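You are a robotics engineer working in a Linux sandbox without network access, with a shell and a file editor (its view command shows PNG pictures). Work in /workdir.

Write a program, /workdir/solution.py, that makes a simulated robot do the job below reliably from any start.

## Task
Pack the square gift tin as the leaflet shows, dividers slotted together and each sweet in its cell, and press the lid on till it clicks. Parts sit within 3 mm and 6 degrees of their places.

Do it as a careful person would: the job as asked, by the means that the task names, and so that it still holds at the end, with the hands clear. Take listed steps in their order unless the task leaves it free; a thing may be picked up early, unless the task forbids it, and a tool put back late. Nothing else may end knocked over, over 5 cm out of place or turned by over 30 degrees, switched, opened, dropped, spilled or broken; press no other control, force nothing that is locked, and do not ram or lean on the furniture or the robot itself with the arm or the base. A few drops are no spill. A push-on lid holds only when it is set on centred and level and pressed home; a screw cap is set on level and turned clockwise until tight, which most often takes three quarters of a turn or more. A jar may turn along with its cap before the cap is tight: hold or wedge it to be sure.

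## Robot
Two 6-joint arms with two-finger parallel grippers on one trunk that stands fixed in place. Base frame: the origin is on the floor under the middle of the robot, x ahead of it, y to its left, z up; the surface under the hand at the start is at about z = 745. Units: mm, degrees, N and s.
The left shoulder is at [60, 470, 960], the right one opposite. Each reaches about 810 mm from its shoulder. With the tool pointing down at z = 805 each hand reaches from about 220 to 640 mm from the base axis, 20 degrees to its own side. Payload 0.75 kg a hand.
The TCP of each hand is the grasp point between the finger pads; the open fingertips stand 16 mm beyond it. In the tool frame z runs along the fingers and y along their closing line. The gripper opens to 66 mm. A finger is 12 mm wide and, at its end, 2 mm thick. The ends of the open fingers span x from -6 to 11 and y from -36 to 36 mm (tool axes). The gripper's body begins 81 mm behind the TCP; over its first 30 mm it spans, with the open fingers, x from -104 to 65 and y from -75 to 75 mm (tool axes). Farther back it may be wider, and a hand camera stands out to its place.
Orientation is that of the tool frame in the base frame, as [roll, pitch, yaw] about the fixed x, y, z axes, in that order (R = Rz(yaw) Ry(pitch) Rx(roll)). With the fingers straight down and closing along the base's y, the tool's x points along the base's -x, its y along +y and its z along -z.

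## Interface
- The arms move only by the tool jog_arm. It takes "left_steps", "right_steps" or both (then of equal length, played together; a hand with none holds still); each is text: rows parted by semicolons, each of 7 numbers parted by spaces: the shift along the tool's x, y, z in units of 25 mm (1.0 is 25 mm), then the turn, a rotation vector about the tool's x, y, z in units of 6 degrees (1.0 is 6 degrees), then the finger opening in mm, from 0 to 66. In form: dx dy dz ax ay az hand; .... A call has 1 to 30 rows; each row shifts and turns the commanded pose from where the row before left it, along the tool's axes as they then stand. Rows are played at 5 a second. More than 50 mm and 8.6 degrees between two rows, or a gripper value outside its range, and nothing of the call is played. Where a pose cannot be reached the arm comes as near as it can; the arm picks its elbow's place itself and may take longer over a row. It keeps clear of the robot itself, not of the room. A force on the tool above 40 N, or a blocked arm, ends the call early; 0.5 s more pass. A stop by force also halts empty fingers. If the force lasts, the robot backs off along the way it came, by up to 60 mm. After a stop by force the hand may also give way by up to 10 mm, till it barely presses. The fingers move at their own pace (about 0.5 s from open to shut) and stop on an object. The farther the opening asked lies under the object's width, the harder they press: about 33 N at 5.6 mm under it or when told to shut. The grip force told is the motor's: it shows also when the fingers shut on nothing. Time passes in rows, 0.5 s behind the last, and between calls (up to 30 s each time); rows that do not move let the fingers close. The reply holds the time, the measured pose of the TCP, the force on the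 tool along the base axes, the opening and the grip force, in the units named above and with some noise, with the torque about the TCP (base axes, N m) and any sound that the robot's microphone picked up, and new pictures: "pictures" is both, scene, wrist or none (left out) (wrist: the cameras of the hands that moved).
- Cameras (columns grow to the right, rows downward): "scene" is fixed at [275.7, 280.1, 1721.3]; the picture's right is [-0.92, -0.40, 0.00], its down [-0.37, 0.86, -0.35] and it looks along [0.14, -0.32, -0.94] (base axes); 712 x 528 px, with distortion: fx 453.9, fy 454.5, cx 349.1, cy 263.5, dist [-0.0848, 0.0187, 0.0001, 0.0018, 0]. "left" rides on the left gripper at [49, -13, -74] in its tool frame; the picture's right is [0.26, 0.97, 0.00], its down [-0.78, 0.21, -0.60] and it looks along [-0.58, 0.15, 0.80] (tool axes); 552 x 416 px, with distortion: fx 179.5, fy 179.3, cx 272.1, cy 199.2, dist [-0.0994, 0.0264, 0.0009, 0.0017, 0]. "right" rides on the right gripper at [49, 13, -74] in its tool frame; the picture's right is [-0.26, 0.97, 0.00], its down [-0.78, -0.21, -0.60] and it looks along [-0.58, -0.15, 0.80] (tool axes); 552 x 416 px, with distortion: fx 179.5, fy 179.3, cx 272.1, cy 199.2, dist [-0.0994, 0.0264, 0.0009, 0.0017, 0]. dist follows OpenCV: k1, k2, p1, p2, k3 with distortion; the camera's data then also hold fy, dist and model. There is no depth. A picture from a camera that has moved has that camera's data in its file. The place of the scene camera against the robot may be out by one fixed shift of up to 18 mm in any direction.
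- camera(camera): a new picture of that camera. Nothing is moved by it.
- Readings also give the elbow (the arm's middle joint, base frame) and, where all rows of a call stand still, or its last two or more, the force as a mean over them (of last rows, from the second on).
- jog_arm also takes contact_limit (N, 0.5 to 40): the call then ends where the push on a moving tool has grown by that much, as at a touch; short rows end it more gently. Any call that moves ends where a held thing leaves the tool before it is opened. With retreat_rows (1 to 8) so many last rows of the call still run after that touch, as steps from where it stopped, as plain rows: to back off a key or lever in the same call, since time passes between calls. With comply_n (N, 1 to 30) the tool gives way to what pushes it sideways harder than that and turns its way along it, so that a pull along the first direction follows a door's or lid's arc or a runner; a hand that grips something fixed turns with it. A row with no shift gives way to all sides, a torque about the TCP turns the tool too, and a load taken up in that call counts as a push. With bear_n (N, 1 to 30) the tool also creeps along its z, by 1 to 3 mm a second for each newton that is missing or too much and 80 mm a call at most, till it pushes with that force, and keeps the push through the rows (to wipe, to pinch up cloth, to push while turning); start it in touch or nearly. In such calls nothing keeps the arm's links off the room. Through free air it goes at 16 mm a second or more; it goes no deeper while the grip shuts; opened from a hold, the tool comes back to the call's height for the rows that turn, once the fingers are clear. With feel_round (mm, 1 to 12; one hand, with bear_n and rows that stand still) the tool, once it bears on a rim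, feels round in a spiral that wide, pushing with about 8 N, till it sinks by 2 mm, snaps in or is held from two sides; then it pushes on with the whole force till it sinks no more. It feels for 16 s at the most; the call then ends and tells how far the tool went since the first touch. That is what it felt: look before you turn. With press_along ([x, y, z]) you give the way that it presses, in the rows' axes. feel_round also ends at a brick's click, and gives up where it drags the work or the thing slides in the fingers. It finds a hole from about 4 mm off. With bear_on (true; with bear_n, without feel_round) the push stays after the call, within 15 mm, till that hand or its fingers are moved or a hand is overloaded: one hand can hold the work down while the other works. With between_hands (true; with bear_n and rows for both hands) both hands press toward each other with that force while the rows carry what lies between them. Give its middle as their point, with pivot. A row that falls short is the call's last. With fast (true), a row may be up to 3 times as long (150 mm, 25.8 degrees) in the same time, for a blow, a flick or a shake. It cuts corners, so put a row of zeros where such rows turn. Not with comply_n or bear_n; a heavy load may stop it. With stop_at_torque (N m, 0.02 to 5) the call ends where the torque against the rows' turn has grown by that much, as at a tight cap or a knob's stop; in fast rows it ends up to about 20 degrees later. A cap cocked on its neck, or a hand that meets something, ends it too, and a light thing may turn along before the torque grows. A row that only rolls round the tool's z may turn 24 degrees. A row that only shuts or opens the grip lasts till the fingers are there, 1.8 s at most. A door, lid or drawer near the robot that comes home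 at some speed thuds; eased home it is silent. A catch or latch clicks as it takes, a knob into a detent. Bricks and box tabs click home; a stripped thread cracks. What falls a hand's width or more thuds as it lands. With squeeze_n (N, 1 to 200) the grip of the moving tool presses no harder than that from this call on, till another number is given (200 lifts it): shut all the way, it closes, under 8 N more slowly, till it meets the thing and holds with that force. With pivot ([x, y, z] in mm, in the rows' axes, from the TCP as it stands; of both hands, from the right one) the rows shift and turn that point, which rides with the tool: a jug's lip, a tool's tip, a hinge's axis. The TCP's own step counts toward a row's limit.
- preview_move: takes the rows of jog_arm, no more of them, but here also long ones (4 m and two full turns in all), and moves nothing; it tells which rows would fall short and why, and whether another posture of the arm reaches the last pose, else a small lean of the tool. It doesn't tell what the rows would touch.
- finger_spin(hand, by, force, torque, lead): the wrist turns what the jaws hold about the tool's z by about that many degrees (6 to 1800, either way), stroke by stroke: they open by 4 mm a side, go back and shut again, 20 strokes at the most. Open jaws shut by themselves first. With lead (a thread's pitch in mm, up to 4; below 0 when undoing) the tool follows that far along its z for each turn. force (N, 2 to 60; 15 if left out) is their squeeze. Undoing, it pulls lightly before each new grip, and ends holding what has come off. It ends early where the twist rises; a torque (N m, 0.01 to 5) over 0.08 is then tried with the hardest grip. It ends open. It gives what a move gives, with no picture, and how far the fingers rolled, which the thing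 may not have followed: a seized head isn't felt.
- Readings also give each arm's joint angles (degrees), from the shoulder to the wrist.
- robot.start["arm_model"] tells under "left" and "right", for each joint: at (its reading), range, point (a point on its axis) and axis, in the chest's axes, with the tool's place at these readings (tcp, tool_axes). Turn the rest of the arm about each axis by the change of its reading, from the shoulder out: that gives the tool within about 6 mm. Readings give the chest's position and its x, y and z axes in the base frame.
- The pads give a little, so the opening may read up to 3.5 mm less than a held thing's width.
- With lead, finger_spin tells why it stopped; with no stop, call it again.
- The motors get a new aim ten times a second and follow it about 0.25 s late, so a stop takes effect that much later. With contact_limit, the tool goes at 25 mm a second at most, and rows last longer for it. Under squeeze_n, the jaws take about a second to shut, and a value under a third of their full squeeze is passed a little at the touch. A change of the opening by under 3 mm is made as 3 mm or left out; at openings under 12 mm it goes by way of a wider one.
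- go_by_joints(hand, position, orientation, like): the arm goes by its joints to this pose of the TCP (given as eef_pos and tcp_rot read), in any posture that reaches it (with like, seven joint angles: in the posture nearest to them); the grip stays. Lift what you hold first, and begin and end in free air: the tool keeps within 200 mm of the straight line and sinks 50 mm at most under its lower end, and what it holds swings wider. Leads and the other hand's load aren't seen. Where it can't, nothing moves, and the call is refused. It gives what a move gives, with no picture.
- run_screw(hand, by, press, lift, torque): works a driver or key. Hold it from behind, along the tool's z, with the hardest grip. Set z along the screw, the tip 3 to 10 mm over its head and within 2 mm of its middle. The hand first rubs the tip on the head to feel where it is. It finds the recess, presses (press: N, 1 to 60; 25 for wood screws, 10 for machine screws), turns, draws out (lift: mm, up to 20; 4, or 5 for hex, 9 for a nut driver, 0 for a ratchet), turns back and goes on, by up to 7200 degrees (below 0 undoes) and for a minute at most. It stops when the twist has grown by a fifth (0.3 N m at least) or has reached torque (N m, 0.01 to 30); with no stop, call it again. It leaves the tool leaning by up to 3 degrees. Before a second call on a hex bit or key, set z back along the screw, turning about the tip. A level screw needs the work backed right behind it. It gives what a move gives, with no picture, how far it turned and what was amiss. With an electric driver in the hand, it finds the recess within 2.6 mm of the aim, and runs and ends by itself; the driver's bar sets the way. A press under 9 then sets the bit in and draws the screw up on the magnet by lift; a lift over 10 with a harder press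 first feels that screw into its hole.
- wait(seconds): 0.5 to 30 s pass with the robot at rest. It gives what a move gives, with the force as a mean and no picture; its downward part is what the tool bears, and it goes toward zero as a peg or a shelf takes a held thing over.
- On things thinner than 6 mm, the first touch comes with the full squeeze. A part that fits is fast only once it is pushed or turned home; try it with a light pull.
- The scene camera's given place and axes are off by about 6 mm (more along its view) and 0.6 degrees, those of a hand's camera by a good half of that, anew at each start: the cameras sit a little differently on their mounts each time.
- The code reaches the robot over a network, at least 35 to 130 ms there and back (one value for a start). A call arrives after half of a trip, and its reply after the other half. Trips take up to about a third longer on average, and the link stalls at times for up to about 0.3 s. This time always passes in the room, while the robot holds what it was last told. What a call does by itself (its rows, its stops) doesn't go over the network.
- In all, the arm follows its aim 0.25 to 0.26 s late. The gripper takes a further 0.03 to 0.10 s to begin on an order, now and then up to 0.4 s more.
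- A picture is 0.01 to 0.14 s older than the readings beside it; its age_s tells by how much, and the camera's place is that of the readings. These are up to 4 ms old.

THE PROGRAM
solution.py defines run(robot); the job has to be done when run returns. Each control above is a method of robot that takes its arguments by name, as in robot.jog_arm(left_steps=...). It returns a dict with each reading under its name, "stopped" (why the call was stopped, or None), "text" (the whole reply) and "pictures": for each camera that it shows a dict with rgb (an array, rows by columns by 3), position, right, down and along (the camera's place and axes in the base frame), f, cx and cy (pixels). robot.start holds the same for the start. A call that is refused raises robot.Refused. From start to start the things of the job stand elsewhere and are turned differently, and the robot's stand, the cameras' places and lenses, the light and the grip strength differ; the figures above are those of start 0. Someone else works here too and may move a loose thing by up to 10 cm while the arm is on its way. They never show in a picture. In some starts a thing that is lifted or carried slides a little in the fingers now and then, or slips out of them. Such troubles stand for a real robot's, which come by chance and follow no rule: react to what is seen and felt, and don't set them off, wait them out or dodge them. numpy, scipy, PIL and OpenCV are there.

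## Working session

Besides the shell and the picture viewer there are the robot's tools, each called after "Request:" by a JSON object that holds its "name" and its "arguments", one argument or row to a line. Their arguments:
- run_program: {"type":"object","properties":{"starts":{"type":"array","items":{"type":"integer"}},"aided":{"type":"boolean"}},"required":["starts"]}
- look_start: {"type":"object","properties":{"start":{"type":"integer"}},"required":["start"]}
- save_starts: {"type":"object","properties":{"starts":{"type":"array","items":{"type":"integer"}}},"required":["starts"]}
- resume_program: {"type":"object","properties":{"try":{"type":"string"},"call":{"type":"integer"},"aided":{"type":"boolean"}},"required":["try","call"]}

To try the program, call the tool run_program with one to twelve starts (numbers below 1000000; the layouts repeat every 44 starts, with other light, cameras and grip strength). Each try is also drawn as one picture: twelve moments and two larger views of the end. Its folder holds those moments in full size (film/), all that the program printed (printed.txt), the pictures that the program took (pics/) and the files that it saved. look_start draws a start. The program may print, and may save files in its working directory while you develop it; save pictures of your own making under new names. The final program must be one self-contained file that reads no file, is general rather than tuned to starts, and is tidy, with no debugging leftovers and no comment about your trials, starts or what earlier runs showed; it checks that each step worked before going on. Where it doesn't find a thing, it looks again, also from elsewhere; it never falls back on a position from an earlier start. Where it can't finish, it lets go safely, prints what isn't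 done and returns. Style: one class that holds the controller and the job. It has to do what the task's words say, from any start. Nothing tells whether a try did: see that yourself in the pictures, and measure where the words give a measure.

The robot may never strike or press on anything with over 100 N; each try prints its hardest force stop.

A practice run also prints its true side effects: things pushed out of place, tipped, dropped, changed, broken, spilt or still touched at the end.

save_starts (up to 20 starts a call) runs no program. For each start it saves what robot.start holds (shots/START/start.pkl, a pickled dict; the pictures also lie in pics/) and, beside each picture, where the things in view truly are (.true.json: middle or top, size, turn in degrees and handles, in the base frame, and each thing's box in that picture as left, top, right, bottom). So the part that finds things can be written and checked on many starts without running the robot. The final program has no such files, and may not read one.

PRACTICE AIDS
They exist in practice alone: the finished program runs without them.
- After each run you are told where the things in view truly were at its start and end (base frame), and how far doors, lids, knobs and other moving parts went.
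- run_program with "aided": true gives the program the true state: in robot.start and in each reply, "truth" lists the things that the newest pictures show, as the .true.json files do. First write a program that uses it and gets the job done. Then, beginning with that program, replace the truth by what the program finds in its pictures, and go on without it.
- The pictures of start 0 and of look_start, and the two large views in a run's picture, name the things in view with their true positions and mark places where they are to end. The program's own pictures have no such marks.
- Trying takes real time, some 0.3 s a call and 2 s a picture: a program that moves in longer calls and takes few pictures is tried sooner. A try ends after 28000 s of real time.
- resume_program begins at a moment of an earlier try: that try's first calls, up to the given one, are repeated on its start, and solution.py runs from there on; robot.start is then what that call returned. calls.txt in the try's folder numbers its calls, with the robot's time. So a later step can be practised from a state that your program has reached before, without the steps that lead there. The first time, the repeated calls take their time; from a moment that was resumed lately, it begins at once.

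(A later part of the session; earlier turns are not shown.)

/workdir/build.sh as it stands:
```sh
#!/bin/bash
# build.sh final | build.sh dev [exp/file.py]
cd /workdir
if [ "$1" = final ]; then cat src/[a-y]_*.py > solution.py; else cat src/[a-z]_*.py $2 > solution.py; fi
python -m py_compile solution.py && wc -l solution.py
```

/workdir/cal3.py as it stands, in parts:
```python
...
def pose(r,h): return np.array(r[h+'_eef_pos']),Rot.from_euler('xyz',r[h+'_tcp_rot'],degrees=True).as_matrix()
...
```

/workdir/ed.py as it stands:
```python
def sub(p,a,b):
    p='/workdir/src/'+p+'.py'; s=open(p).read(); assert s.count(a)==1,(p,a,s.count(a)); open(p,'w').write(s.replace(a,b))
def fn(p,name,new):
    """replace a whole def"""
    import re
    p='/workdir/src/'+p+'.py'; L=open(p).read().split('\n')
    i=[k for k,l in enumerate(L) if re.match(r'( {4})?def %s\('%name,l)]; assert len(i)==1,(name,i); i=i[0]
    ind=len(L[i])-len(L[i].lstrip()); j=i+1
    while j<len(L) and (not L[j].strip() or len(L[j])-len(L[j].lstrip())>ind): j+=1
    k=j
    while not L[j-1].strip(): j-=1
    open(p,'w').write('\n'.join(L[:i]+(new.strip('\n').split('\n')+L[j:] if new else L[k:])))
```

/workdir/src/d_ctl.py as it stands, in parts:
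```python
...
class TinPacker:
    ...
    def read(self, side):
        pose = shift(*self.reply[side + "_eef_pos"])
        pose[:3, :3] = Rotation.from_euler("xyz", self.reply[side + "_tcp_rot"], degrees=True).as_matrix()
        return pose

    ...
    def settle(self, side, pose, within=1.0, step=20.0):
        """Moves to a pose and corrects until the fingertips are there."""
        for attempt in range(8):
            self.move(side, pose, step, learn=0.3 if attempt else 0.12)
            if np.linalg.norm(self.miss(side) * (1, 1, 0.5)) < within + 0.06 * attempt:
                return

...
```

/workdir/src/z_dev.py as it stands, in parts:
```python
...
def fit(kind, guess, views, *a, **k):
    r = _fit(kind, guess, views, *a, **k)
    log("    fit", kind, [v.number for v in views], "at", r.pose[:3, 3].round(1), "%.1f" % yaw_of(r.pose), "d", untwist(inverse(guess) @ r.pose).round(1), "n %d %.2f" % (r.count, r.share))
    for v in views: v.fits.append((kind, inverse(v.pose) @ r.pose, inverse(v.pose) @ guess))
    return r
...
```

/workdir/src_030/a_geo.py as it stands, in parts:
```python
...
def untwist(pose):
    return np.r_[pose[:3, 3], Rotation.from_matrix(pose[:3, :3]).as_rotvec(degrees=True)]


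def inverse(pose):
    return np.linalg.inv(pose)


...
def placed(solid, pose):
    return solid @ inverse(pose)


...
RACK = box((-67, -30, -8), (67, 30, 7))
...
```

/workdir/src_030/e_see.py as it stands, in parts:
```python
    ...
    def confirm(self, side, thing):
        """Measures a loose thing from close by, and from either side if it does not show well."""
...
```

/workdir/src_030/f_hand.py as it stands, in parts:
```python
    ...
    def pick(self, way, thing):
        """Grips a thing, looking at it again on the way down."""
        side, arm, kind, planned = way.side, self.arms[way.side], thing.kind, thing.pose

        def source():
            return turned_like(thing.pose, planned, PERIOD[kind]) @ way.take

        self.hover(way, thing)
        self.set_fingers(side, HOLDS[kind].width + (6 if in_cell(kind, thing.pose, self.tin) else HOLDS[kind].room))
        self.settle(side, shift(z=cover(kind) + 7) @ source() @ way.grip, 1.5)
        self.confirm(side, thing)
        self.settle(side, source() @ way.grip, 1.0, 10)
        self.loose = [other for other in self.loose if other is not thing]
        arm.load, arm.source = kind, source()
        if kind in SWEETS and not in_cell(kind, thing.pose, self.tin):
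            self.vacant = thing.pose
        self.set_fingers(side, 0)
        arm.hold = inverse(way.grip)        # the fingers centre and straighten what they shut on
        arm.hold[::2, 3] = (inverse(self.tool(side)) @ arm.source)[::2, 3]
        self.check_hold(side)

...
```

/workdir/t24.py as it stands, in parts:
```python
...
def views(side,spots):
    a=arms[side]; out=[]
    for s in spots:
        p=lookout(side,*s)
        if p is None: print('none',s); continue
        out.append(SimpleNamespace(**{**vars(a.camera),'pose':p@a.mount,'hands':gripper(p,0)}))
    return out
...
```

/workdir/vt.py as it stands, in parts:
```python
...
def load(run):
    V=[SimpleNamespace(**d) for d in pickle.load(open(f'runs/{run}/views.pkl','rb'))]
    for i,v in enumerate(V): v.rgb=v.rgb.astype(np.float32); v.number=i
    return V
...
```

View /workdir/v/a.png

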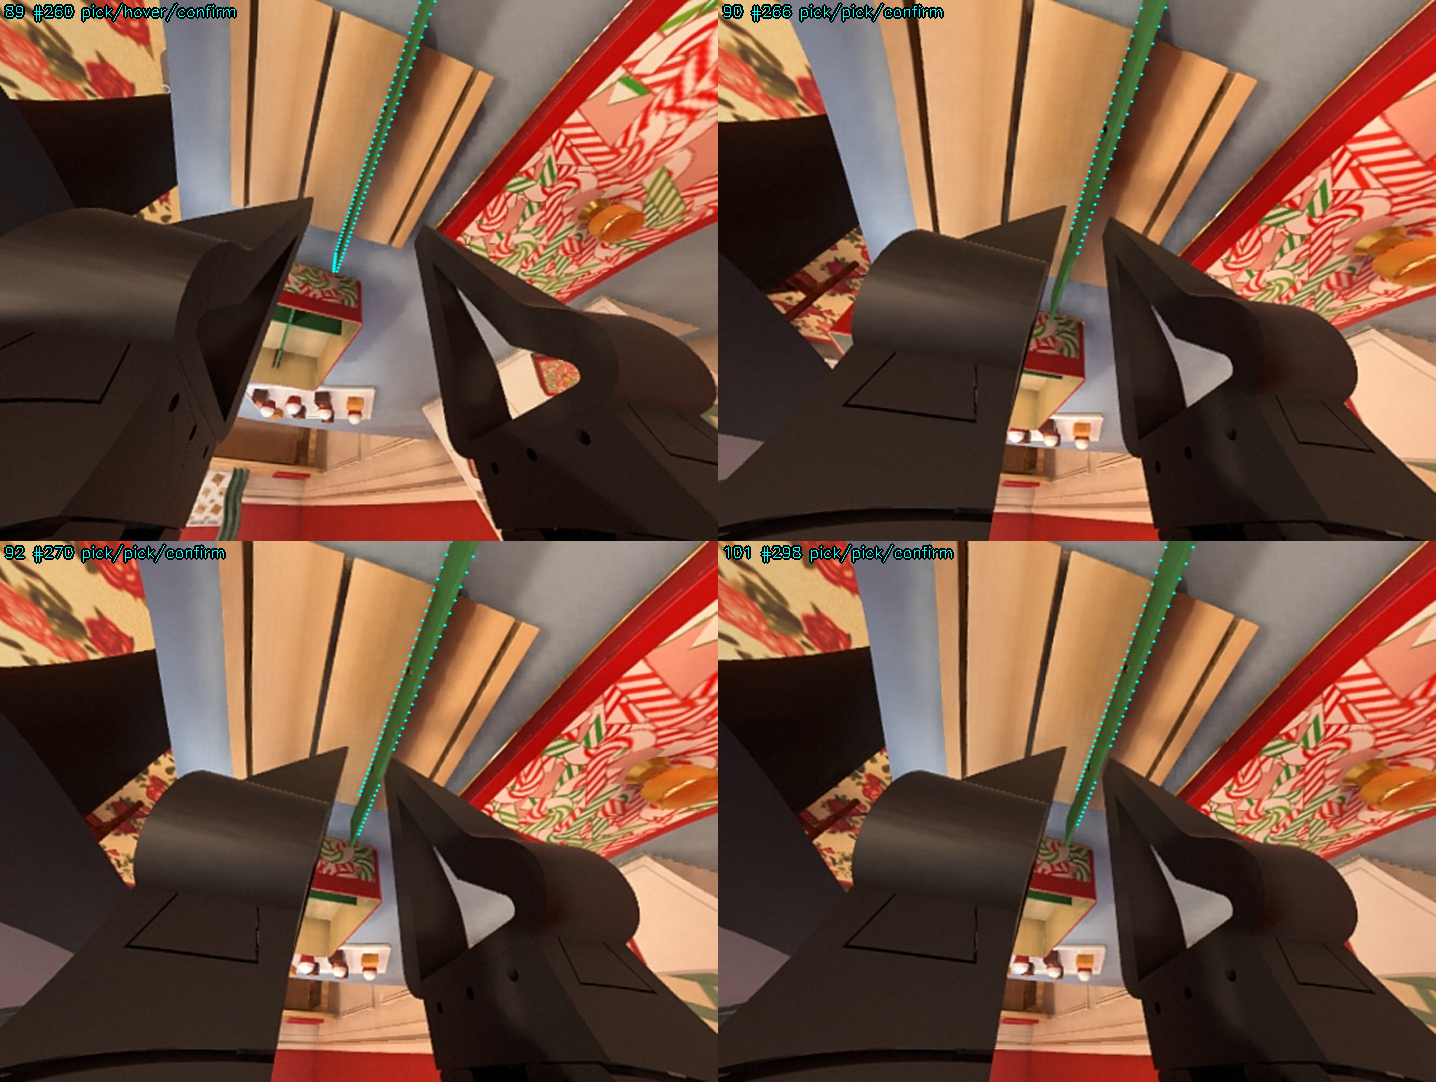

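```bash
cd /workdir && cat vt.py | head -40; cat > /tmp/cl.py <<'EOF'
from vt import *
exec(''.join(open('src/%s.py'%n).read() for n in ('a_geo','b_vis','c_plan','d_ctl','e_see','f_hand','g_job')))
import glob
np.set_printoptions(precision=2,suppress=True,linewidth=190)
O={}
for r in sorted(glob.glob('runs/029*/views.pkl')+glob.glob('runs/026*/views.pkl')):
    V=load(r.split('/')[1])
    vs=[v for v in V if 'confirm' in v.tag and v.fits and v.fits[0][0]=='card']
    for v in vs[-2:] if '113' not in r else vs[-7:]:
        g=v.pose@v.fits[0][2]
        for roll in (0.2,1,2.5):
            s=fit('card',g,[v],(4,4,.5,roll,.2,3),14,[placed(RACK,g)])
            d=untwist(inverse(v.pose@v.fits[0][1])@s.pose)
            O.setdefault(roll,[]).append([s.share,s.count,*d])
            if '113' in r: print(v.number,roll,s.count,'%.2f'%s.share,d)
for k,a in O.items(): a=np.array(a); print(k,a.mean(0),a.min(0),a.max(0))
EOF
PYTHONPATH=.:$PYTHONPATH python /tmp/cl.py
```

```text
from dv import *
import json,time
exec(open('src/a_geo.py').read()+open('src/b_vis.py').read())
NM={'gift':'tin','lid':'lid','divider':'card','fudge':'fudge','snow':'snowball','blond':'blondie'}
def truths(things):
    out={}
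    for t in things:
        k=[v for a,v in NM.items() if a in t['name']]
        if k: out.setdefault(k[0],[]).append(shift(*t['centre'][:2],t['foot_top_z'][0])@turn('z',t['yaw']))
    return out
def truth(s): return truths(json.load(open(f'shots/{s}/pics/000_scene.true.json'))['things'])
def calviews(s,tags):
    CAL=pickle.load(open('cal5.pkl','rb')); out=[]
    for e in pics(f'runs/006_start{s}'):
        if e['tag'] in tags:
            h=e['cam']; v=make_view(e['pic']); c=CAL[s,h]; M=np.eye(4); M[:3,3],M[:3,:3]=c['m']; sg=-1 if h=='left' else 1
            q=joints_for(h,v.pose@inverse(M))+c['x'][:6]*[sg,1,1,sg,1,sg]; M[:3,3],M[:3,:3]=c['true']; v.tool=tool_pose(h,q); v.raw=v.pose; v.pose=v.tool@M
            v.gap=e['read'][h+'_finger_gap']; v.hands=gripper(v.tool,v.gap); v.side=h; out.append(v)
    return out
def draw(v,items,sc=2,mask=False,solids=()):
    im=cv2.resize(v.rgb[:,:,::-1].astype(np.uint8),None,fx=sc,fy=sc,interpolation=cv2.INTER_CUBIC)
    if mask:
        h,w=v.rgb.shape[:2]; g=np.stack(np.meshgrid(np.arange(w),np.arange(h)),-1).reshape(-1,1,2).astype(float)
        K=np.array([[v.focal[0],0,v.centre[0]],[0,v.focal[1],v.centre[1]],[0,0,1]]); u=cv2.undistortPoints(g,K,np.array(v.dist))[:,0]
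        m=blocked(v.pose[:3,3],carry(v.pose,np.c_[u,np.ones(len(u))]*300),v.hands).reshape(h,w).astype(np.uint8)
        cv2.drawContours(im,cv2.findContours(cv2.resize(m,None,fx=sc,fy=sc),cv2.RETR_LIST,cv2.CHAIN_APPROX_NONE)[0],-1,(0,255,0),1)
    for it in items:
        k,p=it[:2]; col=it[2] if len(it)>2 else (255,255,0)
        for e in EDGES[k](carry(inverse(p),v.pose[:3,3])):
            X=carry(p,e[1]); X=X[~blocked(v.pose[:3,3],X,[*v.hands,*solids] if k!='finger' else [])]
            for u in project(v,X):
                if abs(u).max()<2000: cv2.circle(im,tuple(np.round(((u+.5)*sc-.5)*16).astype(int).tolist()),14,col,-1,cv2.LINE_AA,4)
    return im
def around(v,im,P,sc,r=60):
    u=((project(v,np.array(P)))*sc).astype(int); r=int(r*sc); im=np.pad(im,((r,r),(r,r),(0,0))); u=np.clip(u,0,np.array(im.shape[1::-1])-2*r)
    return im[u[1]:u[1]+2*r,u[0]:u[0]+2*r]

def rect(v,pose,xr,yr,res=4,grid=10):
    xs=np.arange(xr[0],xr[1],1/res);ys=np.arange(yr[1],yr[0],-1/res)
    G=np.stack(np.meshgrid(xs,ys,[0]),-1)[:,:,0]
91 0.2 6.0 0.32 [ 0. -0.  0. -0. -0.  0.]
91 1 6.0 0.32 [-0.    0.11 -0.01  0.17 -0.   -0.06]
91 2.5 7.0 0.35 [-0.    0.19 -0.01  0.28 -0.   -0.11]
92 0.2 14.0 0.40 [ 0.  0.  0. -0. -0.  0.]
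92 1 15.0 0.43 [ 0.    0.1   0.    0.4   0.   -0.08]
92 2.5 23.0 0.66 [ 0.01  0.68  0.02  2.17  0.   -0.51]
97 0.2 34.0 0.55 [-0. -0. -0. -0. -0.  0.]
97 1 36.0 0.59 [-0.81  1.71 -0.05 -0.33  0.03  1.16]
97 2.5 39.0 0.63 [-0.4   0.16 -0.02 -3.81  0.02  0.25]
98 0.2 37.0 0.60 [-0. -0.  0. -0. -0.  0.]
98 1 37.0 0.60 [ 0.15  0.04 -0.01  0.22 -0.   -0.02]
98 2.5 38.0 0.61 [ 0.33 -0.01 -0.02 -3.96 -0.    0.18]
99 0.2 11.0 0.48 [-0.  0.  0. -0. -0. -0.]
99 1 10.0 0.43 [0.   0.13 0.   0.27 0.   0.05]
99 2.5 11.0 0.48 [-0.    0.83  0.01  1.73  0.01  0.03]
100 0.2 10.0 0.53 [ 0.  0.  0. -0.  0.  0.]
100 1 13.0 0.68 [-0.    0.19 -0.    0.36 -0.   -0.2 ]
100 2.5 16.0 0.84 [ 0.    0.92  0.    1.69 -0.01 -0.71]
101 0.2 16.0 0.47 [-0. -0. -0.  0.  0. -0.]
101 1 16.0 0.47 [ 0.    0.01 -0.    0.02  0.   -0.  ]
101 2.5 15.0 0.45 [ 0.    0.   -0.    0.06  0.    0.  ]
0.2 [ 0.82 48.25 -0.06  0.    0.    0.    0.   -0.  ] [ 0.32  6.   -2.44 -0.   -0.   -0.   -0.   -0.08] [ 1.   79.    0.    0.06  0.07  0.01  0.01  0.  ]
1 [ 0.82 48.36 -0.17  0.03  0.01 -0.03  0.    0.01] [ 0.32  6.   -2.56 -0.28 -0.05 -0.62 -0.   -0.2 ] [ 1.   79.    0.65  1.71  0.07  0.57  0.03  1.16]
2.5 [ 0.83 48.66 -0.18  0.03  0.01 -0.09  0.   -0.02] [ 0.35  7.   -2.57 -0.38 -0.04 -3.96 -0.01 -0.71] [ 1.   79.    0.79  0.92  0.07  2.17  0.02  0.25]
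```

```bash
cd /workdir && cat > /tmp/e3.py <<'EOF'
from ed import *
sub('f_hand','''        self.confirm(side, thing)
        self.settle(side, source() @ way.grip, 1.0, 10)''','''        if kind != "card":                  # too little of a divider shows from so close
            self.confirm(side, thing)
        self.settle(side, source() @ way.grip, 1.0, 10)''')
EOF
PYTHONPATH=.:$PYTHONPATH python /tmp/e3.py && ./build.sh dev; grep -B62 -A32 "has not gone home" runs/028_start95/log.txt | grep -E "OFFSET|move|TROUBLE|PICK|SNAP" | sed 's/trim \[[^]]*\]//; s/  */ /g' | cut -c1-130
```

```text
1768 solution.py
 OFFSET card [-30. 0. 4.] [-0.54 1.52 37.48 0.49 -0.78 0.57]
 #269 move l [333.7 -28.9 799.1] miss [-0.2 0.2 0.2] F [-1.9, 3.9, -0.9] gap 1.7
 OFFSET card [-30. 0. 4.] [-0.53 -0.02 36.08 0.03 -0.32 0.2 ]
 #272 move l [333.5 -28.5 780.2] miss [-0.5 -0. 0.1] F [-2.3, 4.7, -0.3] gap 1.7
 OFFSET card [-30. 0. 4.] [-0.52 0.52 17.31 0.26 -0.24 0.03]
 #275 move l [333. -28.8 759. ] miss [ 0.2 -0.3 4.4] F [1.6, -2.6, 5.7] gap 1.7
 OFFSET card [-30. 0. 4.] [ 0.1 0.1 -3.11 -0.11 -0.1 -0.25]
 #278 move l [333.2 -29.1 756.5] miss [ 0.4 -1. 6.9] F [-4.5, 7.0, 2.0] gap 1.7
 OFFSET card [-30. 0. 4.] [ 0.11 0.23 -3.23 -0.28 0.13 -0.19]
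 #281 move l [333.5 -30.4 750.7] miss [ 2.4 -4.7 12.6] F [1.6, -1.4, 11.3] gap 1.7
 OFFSET card [-30. 0. 4.] [ 0.32 0.04 -3.75 -0.99 -0.08 -0.23]
 #284 move l [335.9 -35.3 745. ] miss [ 3.6 -6. 18.1] F [-1.3, 0.6, 13.7] gap 1.7
 OFFSET card [-30. 0. 4.] [ 0.68 -0.15 -3.8 -1.05 -0.13 -0.38]
 #287 move l [339.5 -41.3 744.8] miss [ 3.3 -6. 18.2] F [-3.0, 5.9, 13.1] gap 1.7
 OFFSET card [-30. 0. 4.] [ 0.82 -0.14 -3.48 -1.45 -0.25 -0.2 ]
 #290 move l [342.9 -47.5 744.5] miss [ 3.1 -6. 18.2] F [-3.1, 5.4, 11.4] gap 1.7
 OFFSET card [-30. 0. 4.] [ 0.51 -0.02 -3.84 -1.11 0.2 -0.22]
 #293 move l [345.9 -53.6 744.6] miss [ 2.6 -4.5 18.2] F [-4.7, 10.0, 9.7] gap 1.7
TROUBLE the divider has not gone home
 #295 move l [348.6 -58.3 833.2] miss [-1.4 0.7 -1.9] F [4.1, -9.1, -0.4] gap 1.7
SNAP 296 ('card', array([-30., 0., 4.])) t 564
 #298 move r [ 378. -234.2 895.7] miss [ 2.1 -1.4 -1.2] F [1.3, 0.2, -0.6] gap 0.0
 #299 move l [353.2 -54.3 832.6] miss [-0.6 0.7 1. ] F [4.0, -5.7, 0.9] gap 1.7
 #302 move l [352.8 -57.7 815.5] miss [-1.5 1.8 -1.9] F [-0.8, 2.2, -0.9] gap 1.7
 #303 move l [352.8 -57.7 815.5] miss [-0.2 -0.3 6.1] F [-4.1, 10.0, 0.2] gap 1.7
 #304 move l [352.8 -57.7 815.5] miss [-0.7 1. -1.1] F [0.7, -0.4, -0.1] gap 1.7
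 #305 move l [343.2 -57.9 813.5] miss [ 0.8 2. -3. ] F [3.8, -6.1, -1.1] gap 1.7
 #309 move l [340. -58.2 803.7] miss [ 1.7 1.9 -3.5] F [4.7, -9.3, -0.5] gap 1.7
 OFFSET card [-30. 0. 4.] [-0.51 2.42 36.36 0.19 -0.56 0.91]
 #312 move l [341.9 -58.6 797.8] miss [0.2 1.7 0.7] F [-3.8, 7.1, -1.8] gap 1.7
 #313 move l [341.9 -58.6 797.8] miss [-0.3 1.2 -0.2] F [-4.4, 6.7, -0.5] gap 1.7
 #314 move l [341.9 -58.6 797.8] miss [-0.7 -0.6 -1.7] F [3.8, -6.9, -1.2] gap 1.7
 #315 move l [341.9 -58.6 797.8] miss [-0.1 -0.7 0.3] F [-0.4, 1.7, -0.5] gap 1.7
```

Request:
{"name": "run_program", "arguments": {
  "starts": [144,145,146,147,148,149,150,151,152,153,154,155],
  "aided": true
}}

```text
start 144: the program ran to its end; ended at 1439 s after 807 calls; force stops 0; side effects: none; picture: runs/031_start144/film.png
truly, at the start (base frame, mm): square gift tin middle [526.0, 68.0, 772.0], turned -143.0 degrees; card divider middle [403.0, 377.0, 767.0], turned -88.0 degrees; card divider middle [443.0, 379.0, 767.0], turned -88.0 degrees; card divider middle [483.0, 380.0, 767.0], turned -88.0 degrees; card divider middle [523.0, 382.0, 767.0], turned -88.0 degrees; pecan fudge square middle [430.0, -149.0, 762.0], turned -102.0 degrees; pecan fudge square middle [486.0, -246.0, 762.0], turned -95.0 degrees; pecan fudge square middle [558.0, -160.0, 762.0], turned -88.0 degrees; pecan fudge square middle [548.0, -280.0, 762.0], turned -102.0 degrees; snowball cookie middle [425.0, -209.0, 765.0], turned -95.0 degrees; snowball cookie middle [492.0, -182.0, 765.0], turned -88.0 degrees; snowball cookie middle [553.0, -220.0, 765.0], turned -102.0 degrees; snowball cookie middle [614.0, -257.0, 765.0], turned -95.0 degrees; blondie square middle [420.0, -269.0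, 758.0], turned -88.0 degrees; blondie square middle [619.0, -193.0, 758.0], turned -102.0 degrees; square tin lid middle [707.0, 372.0, 767.0], turned 78.0 degrees
truly, at the end (base frame, mm): square gift tin middle [413.0, 12.0, 772.0], turned -179.0 degrees; square tin lid middle [413.0, 12.0, 808.0], turned 1.0 degrees; divider holder middle [462.0, 380.0, 753.0], turned -88.0 degrees; green gumdrop middle [462.0, 606.0, 770.0], turned -90.0 degrees; red gumdrop middle [522.0, 606.0, 770.0], turned -90.0 degrees; lollipop middle [582.0, 612.0, 781.0], turned -90.0 degrees; yellow gumdrop middle [492.0, 654.0, 770.0], turned -90.0 degrees; oblong serving dish middle [521.0, -217.0, 750.0], turned -95.0 degrees; candy board middle [562.0, 630.0, 754.0], turned -90.0 degrees; lollipop middle [647.0, 612.0, 781.0], turned -90.0 degrees; peppermint stick middle [614.0, 655.0, 768.0], turned -90.0 degrees; green tree cookie middle [502.0, 750.0, 788.0], turned -90.0 degrees; green tree cookie middle [552.0, 750.0, 788.0], turned -90.0 degrees
The tin is packed and its lid has clicked.
calls 807 sim 1439 real 1598

start 145: the program ran to its end; ended at 1504 s after 825 calls; force stops 0; side effects: none; picture: runs/031_start145/film.png
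truly, at the start (base frame, mm): square gift tin middle [405.0, 129.0, 772.0], turned -32.0 degrees; card divider middle [287.0, 413.0, 767.0], turned -96.0 degrees; card divider middle [327.0, 409.0, 767.0], turned -96.0 degrees; card divider middle [366.0, 405.0, 767.0], turned -96.0 degrees; card divider middle [406.0, 400.0, 767.0], turned -96.0 degrees; pecan fudge square middle [380.0, -76.0, 762.0], turned -120.0 degrees; pecan fudge square middle [404.0, -185.0, 762.0], turned -113.0 degrees; pecan fudge square middle [498.0, -125.0, 762.0], turned -106.0 degrees; pecan fudge square middle [452.0, -236.0, 762.0], turned -120.0 degrees; snowball cookie middle [357.0, -131.0, 765.0], turned -113.0 degrees; snowball cookie middle [428.0, -126.0, 765.0], turned -106.0 degrees; snowball cookie middle [475.0, -180.0, 765.0], turned -120.0 degrees; snowball cookie middle [522.0, -234.0, 765.0], turned -113.0 degrees; blondie square middle [334.0, -186.0, 758.0], turned -106.0 degrees; blondie square middle [546.0, -175.0, 758.0], turned -120.0 degrees; square tin lid middle [564.0, 390.0, 767.0], turned -83.0 degrees
truly, at the end (base frame, mm): square gift tin middle [328.0, 100.0, 772.0], turned 0.0 degrees; square tin lid middle [328.0, 100.0, 808.0], turned -90.0 degrees; divider holder middle [345.0, 407.0, 753.0], turned -96.0 degrees; green gumdrop middle [362.0, 656.0, 770.0], turned -90.0 degrees; red gumdrop middle [422.0, 656.0, 770.0], turned -90.0 degrees; lollipop middle [482.0, 662.0, 781.0], turned -90.0 degrees; lollipop middle [547.0, 662.0, 781.0], turned -90.0 degrees; yellow gumdrop middle [392.0, 704.0, 770.0], turned -90.0 degrees; candy board middle [462.0, 680.0, 754.0], turned -90.0 degrees; oblong serving dish middle [445.0, -168.0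, 750.0], turned -113.0 degrees; peppermint stick middle [514.0, 705.0, 768.0], turned -90.0 degrees; green tree cookie middle [402.0, 800.0, 788.0], turned -90.0 degrees
#380 Trying again: the fudge is not where it was.
The tin is packed and its lid has clicked.
calls 825 sim 1504 real 1640

start 146: the program ran to its end; ended at 1254 s after 700 calls; force stops 0; side effects: none; picture: runs/031_start146/film.png
truly, at the start (base frame, mm): square gift tin middle [487.0, 45.0, 772.0], turned 17.0 degrees; card divider middle [297.0, 326.0, 767.0], turned -109.0 degrees; card divider middle [335.0, 313.0, 767.0], turned -109.0 degrees; card divider middle [373.0, 300.0, 767.0], turned -109.0 degrees; card divider middle [411.0, 287.0, 767.0], turned -109.0 degrees; pecan fudge square middle [372.0, -170.0, 762.0], turned -113.0 degrees; pecan fudge square middle [409.0, -276.0, 762.0], turned -106.0 degrees; pecan fudge square middle [495.0, -204.0, 762.0], turned -99.0 degrees; pecan fudge square middle [463.0, -320.0, 762.0], turned -113.0 degrees; snowball cookie middle [356.0, -228.0, 765.0], turned -106.0 degrees; snowball cookie middle [426.0, -214.0, 765.0], turned -99.0 degrees; snowball cookie middle [479.0, -262.0, 765.0], turned -113.0 degrees; snowball cookie middle [532.0, -310.0, 765.0], turned -106.0 degrees; blondie square middle [340.0, -285.0, 758.0], turned -99.0 degrees; blondie square middle [549.0, -248.0, 758.0], turned -113.0 degrees; square tin lid middle [592.0, 370.0, 767.0], turned 21.0 degrees
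truly, at the end (base frame, mm): square gift tin middle [314.0, 14.0, 772.0], turned 1.0 degrees; square tin lid middle [314.0, 14.0, 808.0], turned 1.0 degrees; lollipop middle [432.0, 562.0, 781.0], turned -90.0 degrees; red gumdrop middle [372.0, 556.0, 770.0], turned -90.0 degrees; green gumdrop middle [312.0, 556.0, 770.0], turned -90.0 degrees; lollipop middle [497.0, 562.0, 781.0], turned -90.0 degrees; divider holder middle [353.0, 306.0, 753.0], turned -109.0 degrees; yellow gumdrop middle [342.0, 604.0, 770.0], turned -90.0 degrees; candy board middle [412.0, 580.0, 754.0], turned -90.0 degrees; peppermint stick middle [464.0, 605.0, 768.0], turned -90.0 degrees; oblong serving dish middle [448.0, -253.0, 750.0], turned -106.0 degrees; green tree cookie middle [352.0, 700.0, 788.0], turned -90.0 degrees; green tree cookie middle [402.0, 700.0, 788.0], turned -90.0 degrees; white tree cookie middle [452.0, 700.0, 796.0], turned -90.0 degrees; short slotted holder middle [427.0, 700.0, 753.0], turned -90.0 degrees; white tree cookie middle [502.0, 700.0, 796.0], turned -90.0 degrees
#451 Trying again: the fudge is not where it was.
The tin is packed and its lid has clicked.
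calls 700 sim 1254 real 1479

start 147: the program ran to its end; ended at 1194 s after 651 calls; force stops 0; side effects: none; picture: runs/031_start147/film.png
truly, at the start (base frame, mm): 
truly, at the end (base frame, mm): square gift tin middle [330.0, -7.0, 772.0], turned 179.0 degrees; square tin lid middle [330.0, -7.0, 808.0], turned 179.0 degrees; green gumdrop middle [362.0, 556.0, 770.0], turned -90.0 degrees; lollipop middle [482.0, 562.0, 781.0], turned -90.0 degrees; red gumdrop middle [422.0, 556.0, 770.0], turned -90.0 degrees; yellow gumdrop middle [392.0, 604.0, 770.0], turned -90.0 degrees; divider holder middle [346.0, 271.0, 753.0], turned -97.0 degrees; lollipop middle [547.0, 562.0, 781.0], turned -90.0 degrees; candy board middle [462.0, 580.0, 754.0], turned -90.0 degrees; oblong serving dish middle [422.0, -230.0, 750.0], turned -92.0 degrees; peppermint stick middle [514.0, 605.0, 768.0], turned -90.0 degrees; green tree cookie middle [402.0, 700.0, 788.0], turned -90.0 degrees; green tree cookie middle [452.0, 700.0, 788.0], turned -90.0 degrees; white tree cookie middle [502.0, 700.0, 796.0], turned -90.0 degrees; short slotted holder middle [477.0, 700.0, 753.0], turned -90.0 degrees; white tree cookie middle [552.0, 700.0, 796.0], turned -90.0 degrees
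The tin is packed and its lid has clicked.
calls 651 sim 1194 real 1438

start 148: the program ran to its end; ended at 1217 s after 683 calls; force stops 0; side effects: none; picture: runs/031_start148/film.png
truly, at the start (base frame, mm): square gift tin middle [422.0, -1.0, 772.0], turned -98.0 degrees; card divider middle [280.0, 244.0, 767.0], turned -76.0 degrees; card divider middle [319.0, 254.0, 767.0], turned -76.0 degrees; card divider middle [358.0, 264.0, 767.0], turned -76.0 degrees; card divider middle [397.0, 274.0, 767.0], turned -76.0 degrees; pecan fudge square middle [313.0, -236.0, 762.0], turned -87.0 degrees; pecan fudge square middle [391.0, -316.0, 762.0], turned -80.0 degrees; pecan fudge square middle [439.0, -214.0, 762.0], turned -73.0 degrees; pecan fudge square middle [459.0, -332.0, 762.0], turned -87.0 degrees; snowball cookie middle [323.0, -295.0, 765.0], turned -80.0 degrees; snowball cookie middle [380.0, -253.0, 765.0], turned -73.0 degrees; snowball cookie middle [449.0, -273.0, 765.0], turned -87.0 degrees; snowball cookie middle [517.0, -294.0, 765.0], turned -80.0 degrees; blondie square middle [333.0, -354.0, 758.0], turned -73.0 degrees; blondie square middle [507.0, -231.0, 758.0], turned -87.0 degrees; square tin lid middle [597.0, 381.0, 767.0], turned 98.0 degrees
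truly, at the end (base frame, mm): square gift tin middle [340.0, -7.0, 772.0], turned -90.0 degrees; square tin lid middle [340.0, -7.0, 808.0], turned 90.0 degrees; lollipop middle [432.0, 562.0, 781.0], turned -90.0 degrees; red gumdrop middle [372.0, 556.0, 770.0], turned -90.0 degrees; lollipop middle [497.0, 562.0, 781.0], turned -90.0 degrees; yellow gumdrop middle [342.0, 604.0, 770.0], turned -90.0 degrees; candy board middle [412.0, 580.0, 754.0], turned -90.0 degrees; oblong serving dish middle [417.0, -279.0, 750.0], turned -80.0 degrees; divider holder middle [337.0, 259.0, 753.0], turned -76.0 degrees; peppermint stick middle [464.0, 605.0, 768.0], turned -90.0 degrees; green tree cookie middle [402.0, 700.0, 788.0], turned -90.0 degrees; white tree cookie middle [452.0, 700.0, 796.0], turned -90.0 degrees; white tree cookie middle [502.0, 700.0, 796.0], turned -90.0 degrees; short slotted holder middle [427.0, 700.0, 753.0], turned -90.0 degrees
The tin is packed and its lid has clicked.
calls 683 sim 1218 real 1432

start 149: the program ran to its end; ended at 1388 s after 756 calls; force stops 0; side effects: none; picture: runs/031_start149/film.png
truly, at the start (base frame, mm): square gift tin middle [439.0, 81.0, 772.0], turned 30.0 degrees; card divider middle [302.0, 367.0, 767.0], turned -101.0 degrees; card divider middle [341.0, 360.0, 767.0], turned -101.0 degrees; card divider middle [380.0, 352.0, 767.0], turned -101.0 degrees; card divider middle [419.0, 344.0, 767.0], turned -101.0 degrees; pecan fudge square middle [377.0, -125.0, 762.0], turned -117.0 degrees; pecan fudge square middle [405.0, -234.0, 762.0], turned -110.0 degrees; pecan fudge square middle [497.0, -170.0, 762.0], turned -103.0 degrees; pecan fudge square middle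 [455.0, -283.0, 762.0], turned -117.0 degrees; snowball cookie middle [356.0, -182.0, 765.0], turned -110.0 degrees; snowball cookie middle [427.0, -174.0, 765.0], turned -103.0 degrees; snowball cookie middle [476.0, -226.0, 765.0], turned -117.0 degrees; snowball cookie middle [525.0, -279.0, 765.0], turned -110.0 degrees; blondie square middle [335.0, -238.0, 758.0], turned -103.0 degrees; blondie square middle [547.0, -219.0, 758.0], turned -117.0 degrees; square tin lid middle [610.0, 346.0, 767.0], turned -101.0 degrees
truly, at the end (base frame, mm): square gift tin middle [342.0, 42.0, 772.0], turned 0.0 degrees; square tin lid middle [342.0, 42.0, 808.0], turned -180.0 degrees; divider holder middle [360.0, 356.0, 753.0], turned -102.0 degrees; green gumdrop middle [362.0, 606.0, 770.0], turned -90.0 degrees; lollipop middle [482.0, 612.0, 781.0], turned -90.0 degrees; red gumdrop middle [422.0, 606.0, 770.0], turned -90.0 degrees; yellow gumdrop middle [392.0, 654.0, 770.0], turned -90.0 degrees; lollipop middle [547.0, 612.0, 781.0], turned -90.0 degrees; candy board middle [462.0, 630.0, 754.0], turned -90.0 degrees; oblong serving dish middle [446.0, -215.0, 750.0], turned -110.0 degrees; peppermint stick middle [514.0, 655.0, 768.0], turned -90.0 degrees; green tree cookie middle [402.0, 750.0, 788.0], turned -90.0 degrees; green tree cookie middle [452.0, 750.0, 788.0], turned -90.0 degrees; white tree cookie middle [502.0, 750.0, 796.0], turned -90.0 degrees; short slotted holder middle [477.0, 750.0, 753.0], turned -90.0 degrees; white tree cookie middle [552.0, 750.0, 796.0], turned -90.0 degrees
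#405 Trying again: the fudge is not where it was.
The tin is packed and its lid has clicked.
calls 756 sim 1388 real 1586

start 150: the program ran to its end; ended at 1301 s after 685 calls; force stops 0; side effects: none; picture: runs/031_start150/film.png
truly, at the start (base frame, mm): 
truly, at the end (base frame, mm): square gift tin middle [380.0, 18.0, 772.0], turned 3.0 degrees; square tin lid middle [380.0, 18.0, 808.0], turned -87.0 degrees; green gumdrop middle [412.0, 556.0, 770.0], turned -90.0 degrees; divider holder middle [394.0, 298.0, 753.0], turned -78.0 degrees; red gumdrop middle [472.0, 556.0, 770.0], turned -90.0 degrees; lollipop middle [532.0, 562.0, 781.0], turned -90.0 degrees; yellow gumdrop middle [442.0, 604.0, 770.0], turned -90.0 degrees; candy board middle [512.0, 580.0, 754.0], turned -90.0 degrees; lollipop middle [597.0, 562.0, 781.0], turned -90.0 degrees; oblong serving dish middle [536.0, -270.0, 750.0], turned -88.0 degrees; peppermint stick middle [564.0, 605.0, 768.0], turned -90.0 degrees; green tree cookie middle [452.0, 700.0, 788.0], turned -90.0 degrees; green tree cookie middle [502.0, 700.0, 788.0], turned -90.0 degrees; white tree cookie middle [552.0, 700.0, 796.0], turned -90.0 degrees; short slotted holder middle [527.0, 700.0, 753.0], turned -90.0 degrees; white tree cookie middle [602.0, 700.0, 796.0], turned -90.0 degrees
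The tin is packed and its lid has clicked.
calls 685 sim 1301 real 1571

start 151: the program ran to its end; ended at 1418 s after 751 calls; force stops 0; side effects: none; picture: runs/031_start151/film.png
truly, at the start (base frame, mm): 
truly, at the end (base frame, mm): square gift tin middle [327.0, 63.0, 772.0], turned -89.0 degrees; square tin lid middle [327.0, 63.0, 808.0], turned -89.0 degrees; divider holder middle [359.0, 413.0, 753.0], turned -74.0 degrees; lollipop middle [482.0, 662.0, 781.0], turned -90.0 degrees; red gumdrop middle [422.0, 656.0, 770.0], turned -90.0 degrees; lollipop middle [547.0, 662.0, 781.0], turned -90.0 degrees; yellow gumdrop middle [392.0, 704.0, 770.0], turned -90.0 degrees; candy board middle [462.0, 680.0, 754.0], turned -90.0 degrees; oblong serving dish middle [444.0, -165.0, 750.0], turned -88.0 degrees; peppermint stick middle [514.0, 705.0, 768.0], turned -90.0 degrees; green tree cookie middle [452.0, 800.0, 788.0], turned -90.0 degrees
The tin is packed and its lid has clicked.
calls 751 sim 1418 real 1569

start 152: the program ran to its end; ended at 1291 s after 713 calls; force stops 0; side effects: none; picture: runs/031_start152/film.png
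truly, at the start (base frame, mm): 
truly, at the end (base frame, mm): square gift tin middle [329.0, 3.0, 772.0], turned -180.0 degrees; square tin lid middle [329.0, 3.0, 808.0], turned 90.0 degrees; green gumdrop middle [362.0, 556.0, 770.0], turned -90.0 degrees; lollipop middle [482.0, 562.0, 781.0], turned -90.0 degrees; red gumdrop middle [422.0, 556.0, 770.0], turned -90.0 degrees; divider holder middle [362.0, 313.0, 753.0], turned -92.0 degrees; yellow gumdrop middle [392.0, 604.0, 770.0], turned -90.0 degrees; oblong serving dish middle [454.0, -290.0, 750.0], turned -88.0 degrees; lollipop middle [547.0, 562.0, 781.0], turned -90.0 degrees; candy board middle [462.0, 580.0, 754.0], turned -90.0 degrees; peppermint stick middle [514.0, 605.0, 768.0], turned -90.0 degrees; green tree cookie middle [402.0, 700.0, 788.0], turned -90.0 degrees; green tree cookie middle [452.0, 700.0, 788.0], turned -90.0 degrees; white tree cookie middle [502.0, 700.0, 796.0], turned -90.0 degrees; short slotted holder middle [477.0, 700.0, 753.0], turned -90.0 degrees; white tree cookie middle [552.0, 700.0, 796.0], turned -90.0 degrees
The tin is packed and its lid has clicked.
calls 713 sim 1291 real 1552

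start 153: the program ran to its end; ended at 1503 s after 824 calls; force stops 0; side effects: none; picture: runs/031_start153/film.png
truly, at the start (base frame, mm): square gift tin middle [529.0, 118.0, 772.0], turned -169.0 degrees; card divider middle [352.0, 418.0, 767.0], turned -83.0 degrees; card divider middle [392.0, 423.0, 767.0], turned -83.0 degrees; card divider middle [431.0, 428.0, 767.0], turned -83.0 degrees; card divider middle [471.0, 433.0, 767.0], turned -83.0 degrees; pecan fudge square middle [413.0, -166.0, 762.0], turned -75.0 degrees; pecan fudge square middle [508.0, -226.0, 762.0], turned -68.0 degrees; pecan fudge square middle [532.0, -117.0, 762.0], turned -61.0 degrees; pecan fudge square middle [577.0, -228.0, 762.0], turned -75.0 degrees; snowball cookie middle [436.0, -221.0, 765.0], turned -68.0 degrees; snowball cookie middle [483.0, -167.0, 765.0], turned -61.0 degrees; snowball cookie middle [555.0, -172.0, 765.0], turned -75.0 degrees; snowball cookie middle [626.0, -178.0, 765.0], turned -68.0 degrees; blondie square middle [459.0, -276.0, 758.0], turned -61.0 degrees; blondie square middle [602.0, -118.0, 758.0], turned -75.0 degrees; square tin lid middle [615.0, 394.0, 767.0], turned -87.0 degrees
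truly, at the end (base frame, mm): square gift tin middle [382.0, 32.0, 772.0], turned -177.0 degrees; square tin lid middle [382.0, 32.0, 808.0], turned -87.0 degrees; divider holder middle [411.0, 425.0, 753.0], turned -83.0 degrees; green gumdrop middle [412.0, 656.0, 770.0], turned -90.0 degrees; red gumdrop middle [472.0, 656.0, 770.0], turned -90.0 degrees; lollipop middle [532.0, 662.0, 781.0], turned -90.0 degrees; yellow gumdrop middle [442.0, 704.0, 770.0], turned -90.0 degrees; candy board middle [512.0, 680.0, 754.0], turned -90.0 degrees; oblong serving dish middle [525.0, -184.0, 750.0], turned -68.0 degrees; lollipop middle [597.0, 662.0, 781.0], turned -90.0 degrees; peppermint stick middle [564.0, 705.0, 768.0], turned -90.0 degrees
The tin is packed and its lid has clicked.
calls 824 sim 1503 real 1685

start 154: the program ran to its end; ended at 1299 s after 704 calls; force stops 0; side effects: none; picture: runs/031_start154/film.png
truly, at the start (base frame, mm): square gift tin middle [518.0, -16.0, 772.0], turned -5.0 degrees; card divider middle [284.0, 259.0, 767.0], turned -96.0 degrees; card divider middle [324.0, 255.0, 767.0], turned -96.0 degrees; card divider middle [364.0, 251.0, 767.0], turned -96.0 degrees; card divider middle [404.0, 247.0, 767.0], turned -96.0 degrees; pecan fudge square middle [421.0, -192.0, 762.0], turned -105.0 degrees; pecan fudge square middle [471.0, -292.0, 762.0], turned -98.0 degrees; pecan fudge square middle [548.0, -211.0, 762.0], turned -91.0 degrees; pecan fudge square middle [531.0, -329.0, 762.0], turned -105.0 degrees; snowball cookie middle [413.0, -252.0, 765.0], turned -98.0 degrees; snowball cookie middle [481.0, -229.0, 765.0], turned -91.0 degrees; snowball cookie middle [539.0,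 -270.0, 765.0], turned -105.0 degrees; snowball cookie middle [598.0, -311.0, 765.0], turned -98.0 degrees; blondie square middle [404.0, -311.0, 758.0], turned -91.0 degrees; blondie square middle [607.0, -247.0, 758.0], turned -105.0 degrees; square tin lid middle [558.0, 235.0, 767.0], turned -87.0 degrees
truly, at the end (base frame, mm): square gift tin middle [333.0, 0.0, 772.0], turned -1.0 degrees; square tin lid middle [333.0, 0.0, 808.0], turned -91.0 degrees; green gumdrop middle [362.0, 506.0, 770.0], turned -90.0 degrees; lollipop middle [482.0, 512.0, 781.0], turned -90.0 degrees; red gumdrop middle [422.0, 506.0, 770.0], turned -90.0 degrees; yellow gumdrop middle [392.0, 554.0, 770.0], turned -90.0 degrees; lollipop middle [547.0, 512.0, 781.0], turned -90.0 degrees; candy board middle [462.0, 530.0, 754.0], turned -90.0 degrees; divider holder middle [344.0, 253.0, 753.0], turned -96.0 degrees; peppermint stick middle [514.0, 555.0, 768.0], turned -90.0 degrees; green tree cookie middle [402.0, 650.0, 788.0], turned -90.0 degrees; green tree cookie middle [452.0, 650.0, 788.0], turned -90.0 degrees; oblong serving dish middle [508.0, -265.0, 750.0], turned -98.0 degrees; white tree cookie middle [502.0, 650.0, 796.0], turned -90.0 degrees; short slotted holder middle [477.0, 650.0, 753.0], turned -90.0 degrees; white tree cookie middle [552.0, 650.0, 796.0], turned -90.0 degrees
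#304 Trying again: the blondie is not where it was.
The tin is packed and its lid has clicked.
calls 704 sim 1299 real 1559

start 155: the program ran to its end; ended at 1458 s after 814 calls; force stops 0; side effects: none; picture: runs/031_start155/film.png
truly, at the start (base frame, mm): square gift tin middle [472.0, -8.0, 772.0], turned -101.0 degrees; card divider middle [312.0, 241.0, 767.0], turned -98.0 degrees; card divider middle [351.0, 235.0, 767.0], turned -98.0 degrees; card divider middle [391.0, 230.0, 767.0], turned -98.0 degrees; card divider middle [431.0, 225.0, 767.0], turned -98.0 degrees; pecan fudge square middle [411.0, -180.0, 762.0], turned -107.0 degrees; pecan fudge square middle [457.0, -282.0, 762.0], turned -100.0 degrees; pecan fudge square middle [537.0, -203.0, 762.0], turned -93.0 degrees; pecan fudge square middle [515.0, -321.0, 762.0], turned -107.0 degrees; snowball cookie middle [400.0, -239.0, 765.0], turned -100.0 degrees; snowball cookie middle [469.0, -219.0, 765.0], turned -93.0 degrees; snowball cookie middle [526.0, -262.0, 765.0], turned -107.0 degrees; snowball cookie middle [583.0, -305.0, 765.0], turned -100.0 degrees; blondie square middle [389.0, -298.0, 758.0], turned -93.0 degrees; blondie square middle [595.0, -242.0, 758.0], turned -107.0 degrees; square tin lid middle [570.0, 216.0, 767.0], turned -88.0 degrees
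truly, at the end (base frame, mm): square gift tin middle [336.0, -20.0, 772.0], turned -92.0 degrees; square tin lid middle [336.0, -20.0, 808.0], turned -92.0 degrees; green gumdrop middle [362.0, 506.0, 770.0], turned -90.0 degrees; lollipop middle [482.0, 512.0, 781.0], turned -90.0 degrees; red gumdrop middle [422.0, 506.0, 770.0], turned -90.0 degrees; yellow gumdrop middle [392.0, 554.0, 770.0], turned -90.0 degrees; lollipop middle [547.0, 512.0, 781.0], turned -90.0 degrees; candy board middle [462.0, 530.0, 754.0], turned -90.0 degrees; peppermint stick middle [514.0, 555.0, 768.0], turned -90.0 degrees; divider holder middle [371.0, 233.0, 753.0], turned -98.0 degrees; green tree cookie middle [402.0, 650.0, 788.0], turned -90.0 degrees; green tree cookie middle [452.0, 650.0, 788.0], turned -90.0 degrees; oblong serving dish middle [497.0, -262.0, 750.0], turned -99.0 degrees; white tree cookie middle [502.0, 650.0, 796.0], turned -90.0 degrees; short slotted holder middle [477.0, 650.0, 753.0], turned -90.0 degrees; white tree cookie middle [552.0, 650.0, 796.0], turned -90.0 degrees
#303 Trying again: the divider has not gone home.
#505 Trying again: the fudge is not where it was.
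The tin is packed and its lid has clicked.
calls 814 sim 1458 real 1656
```

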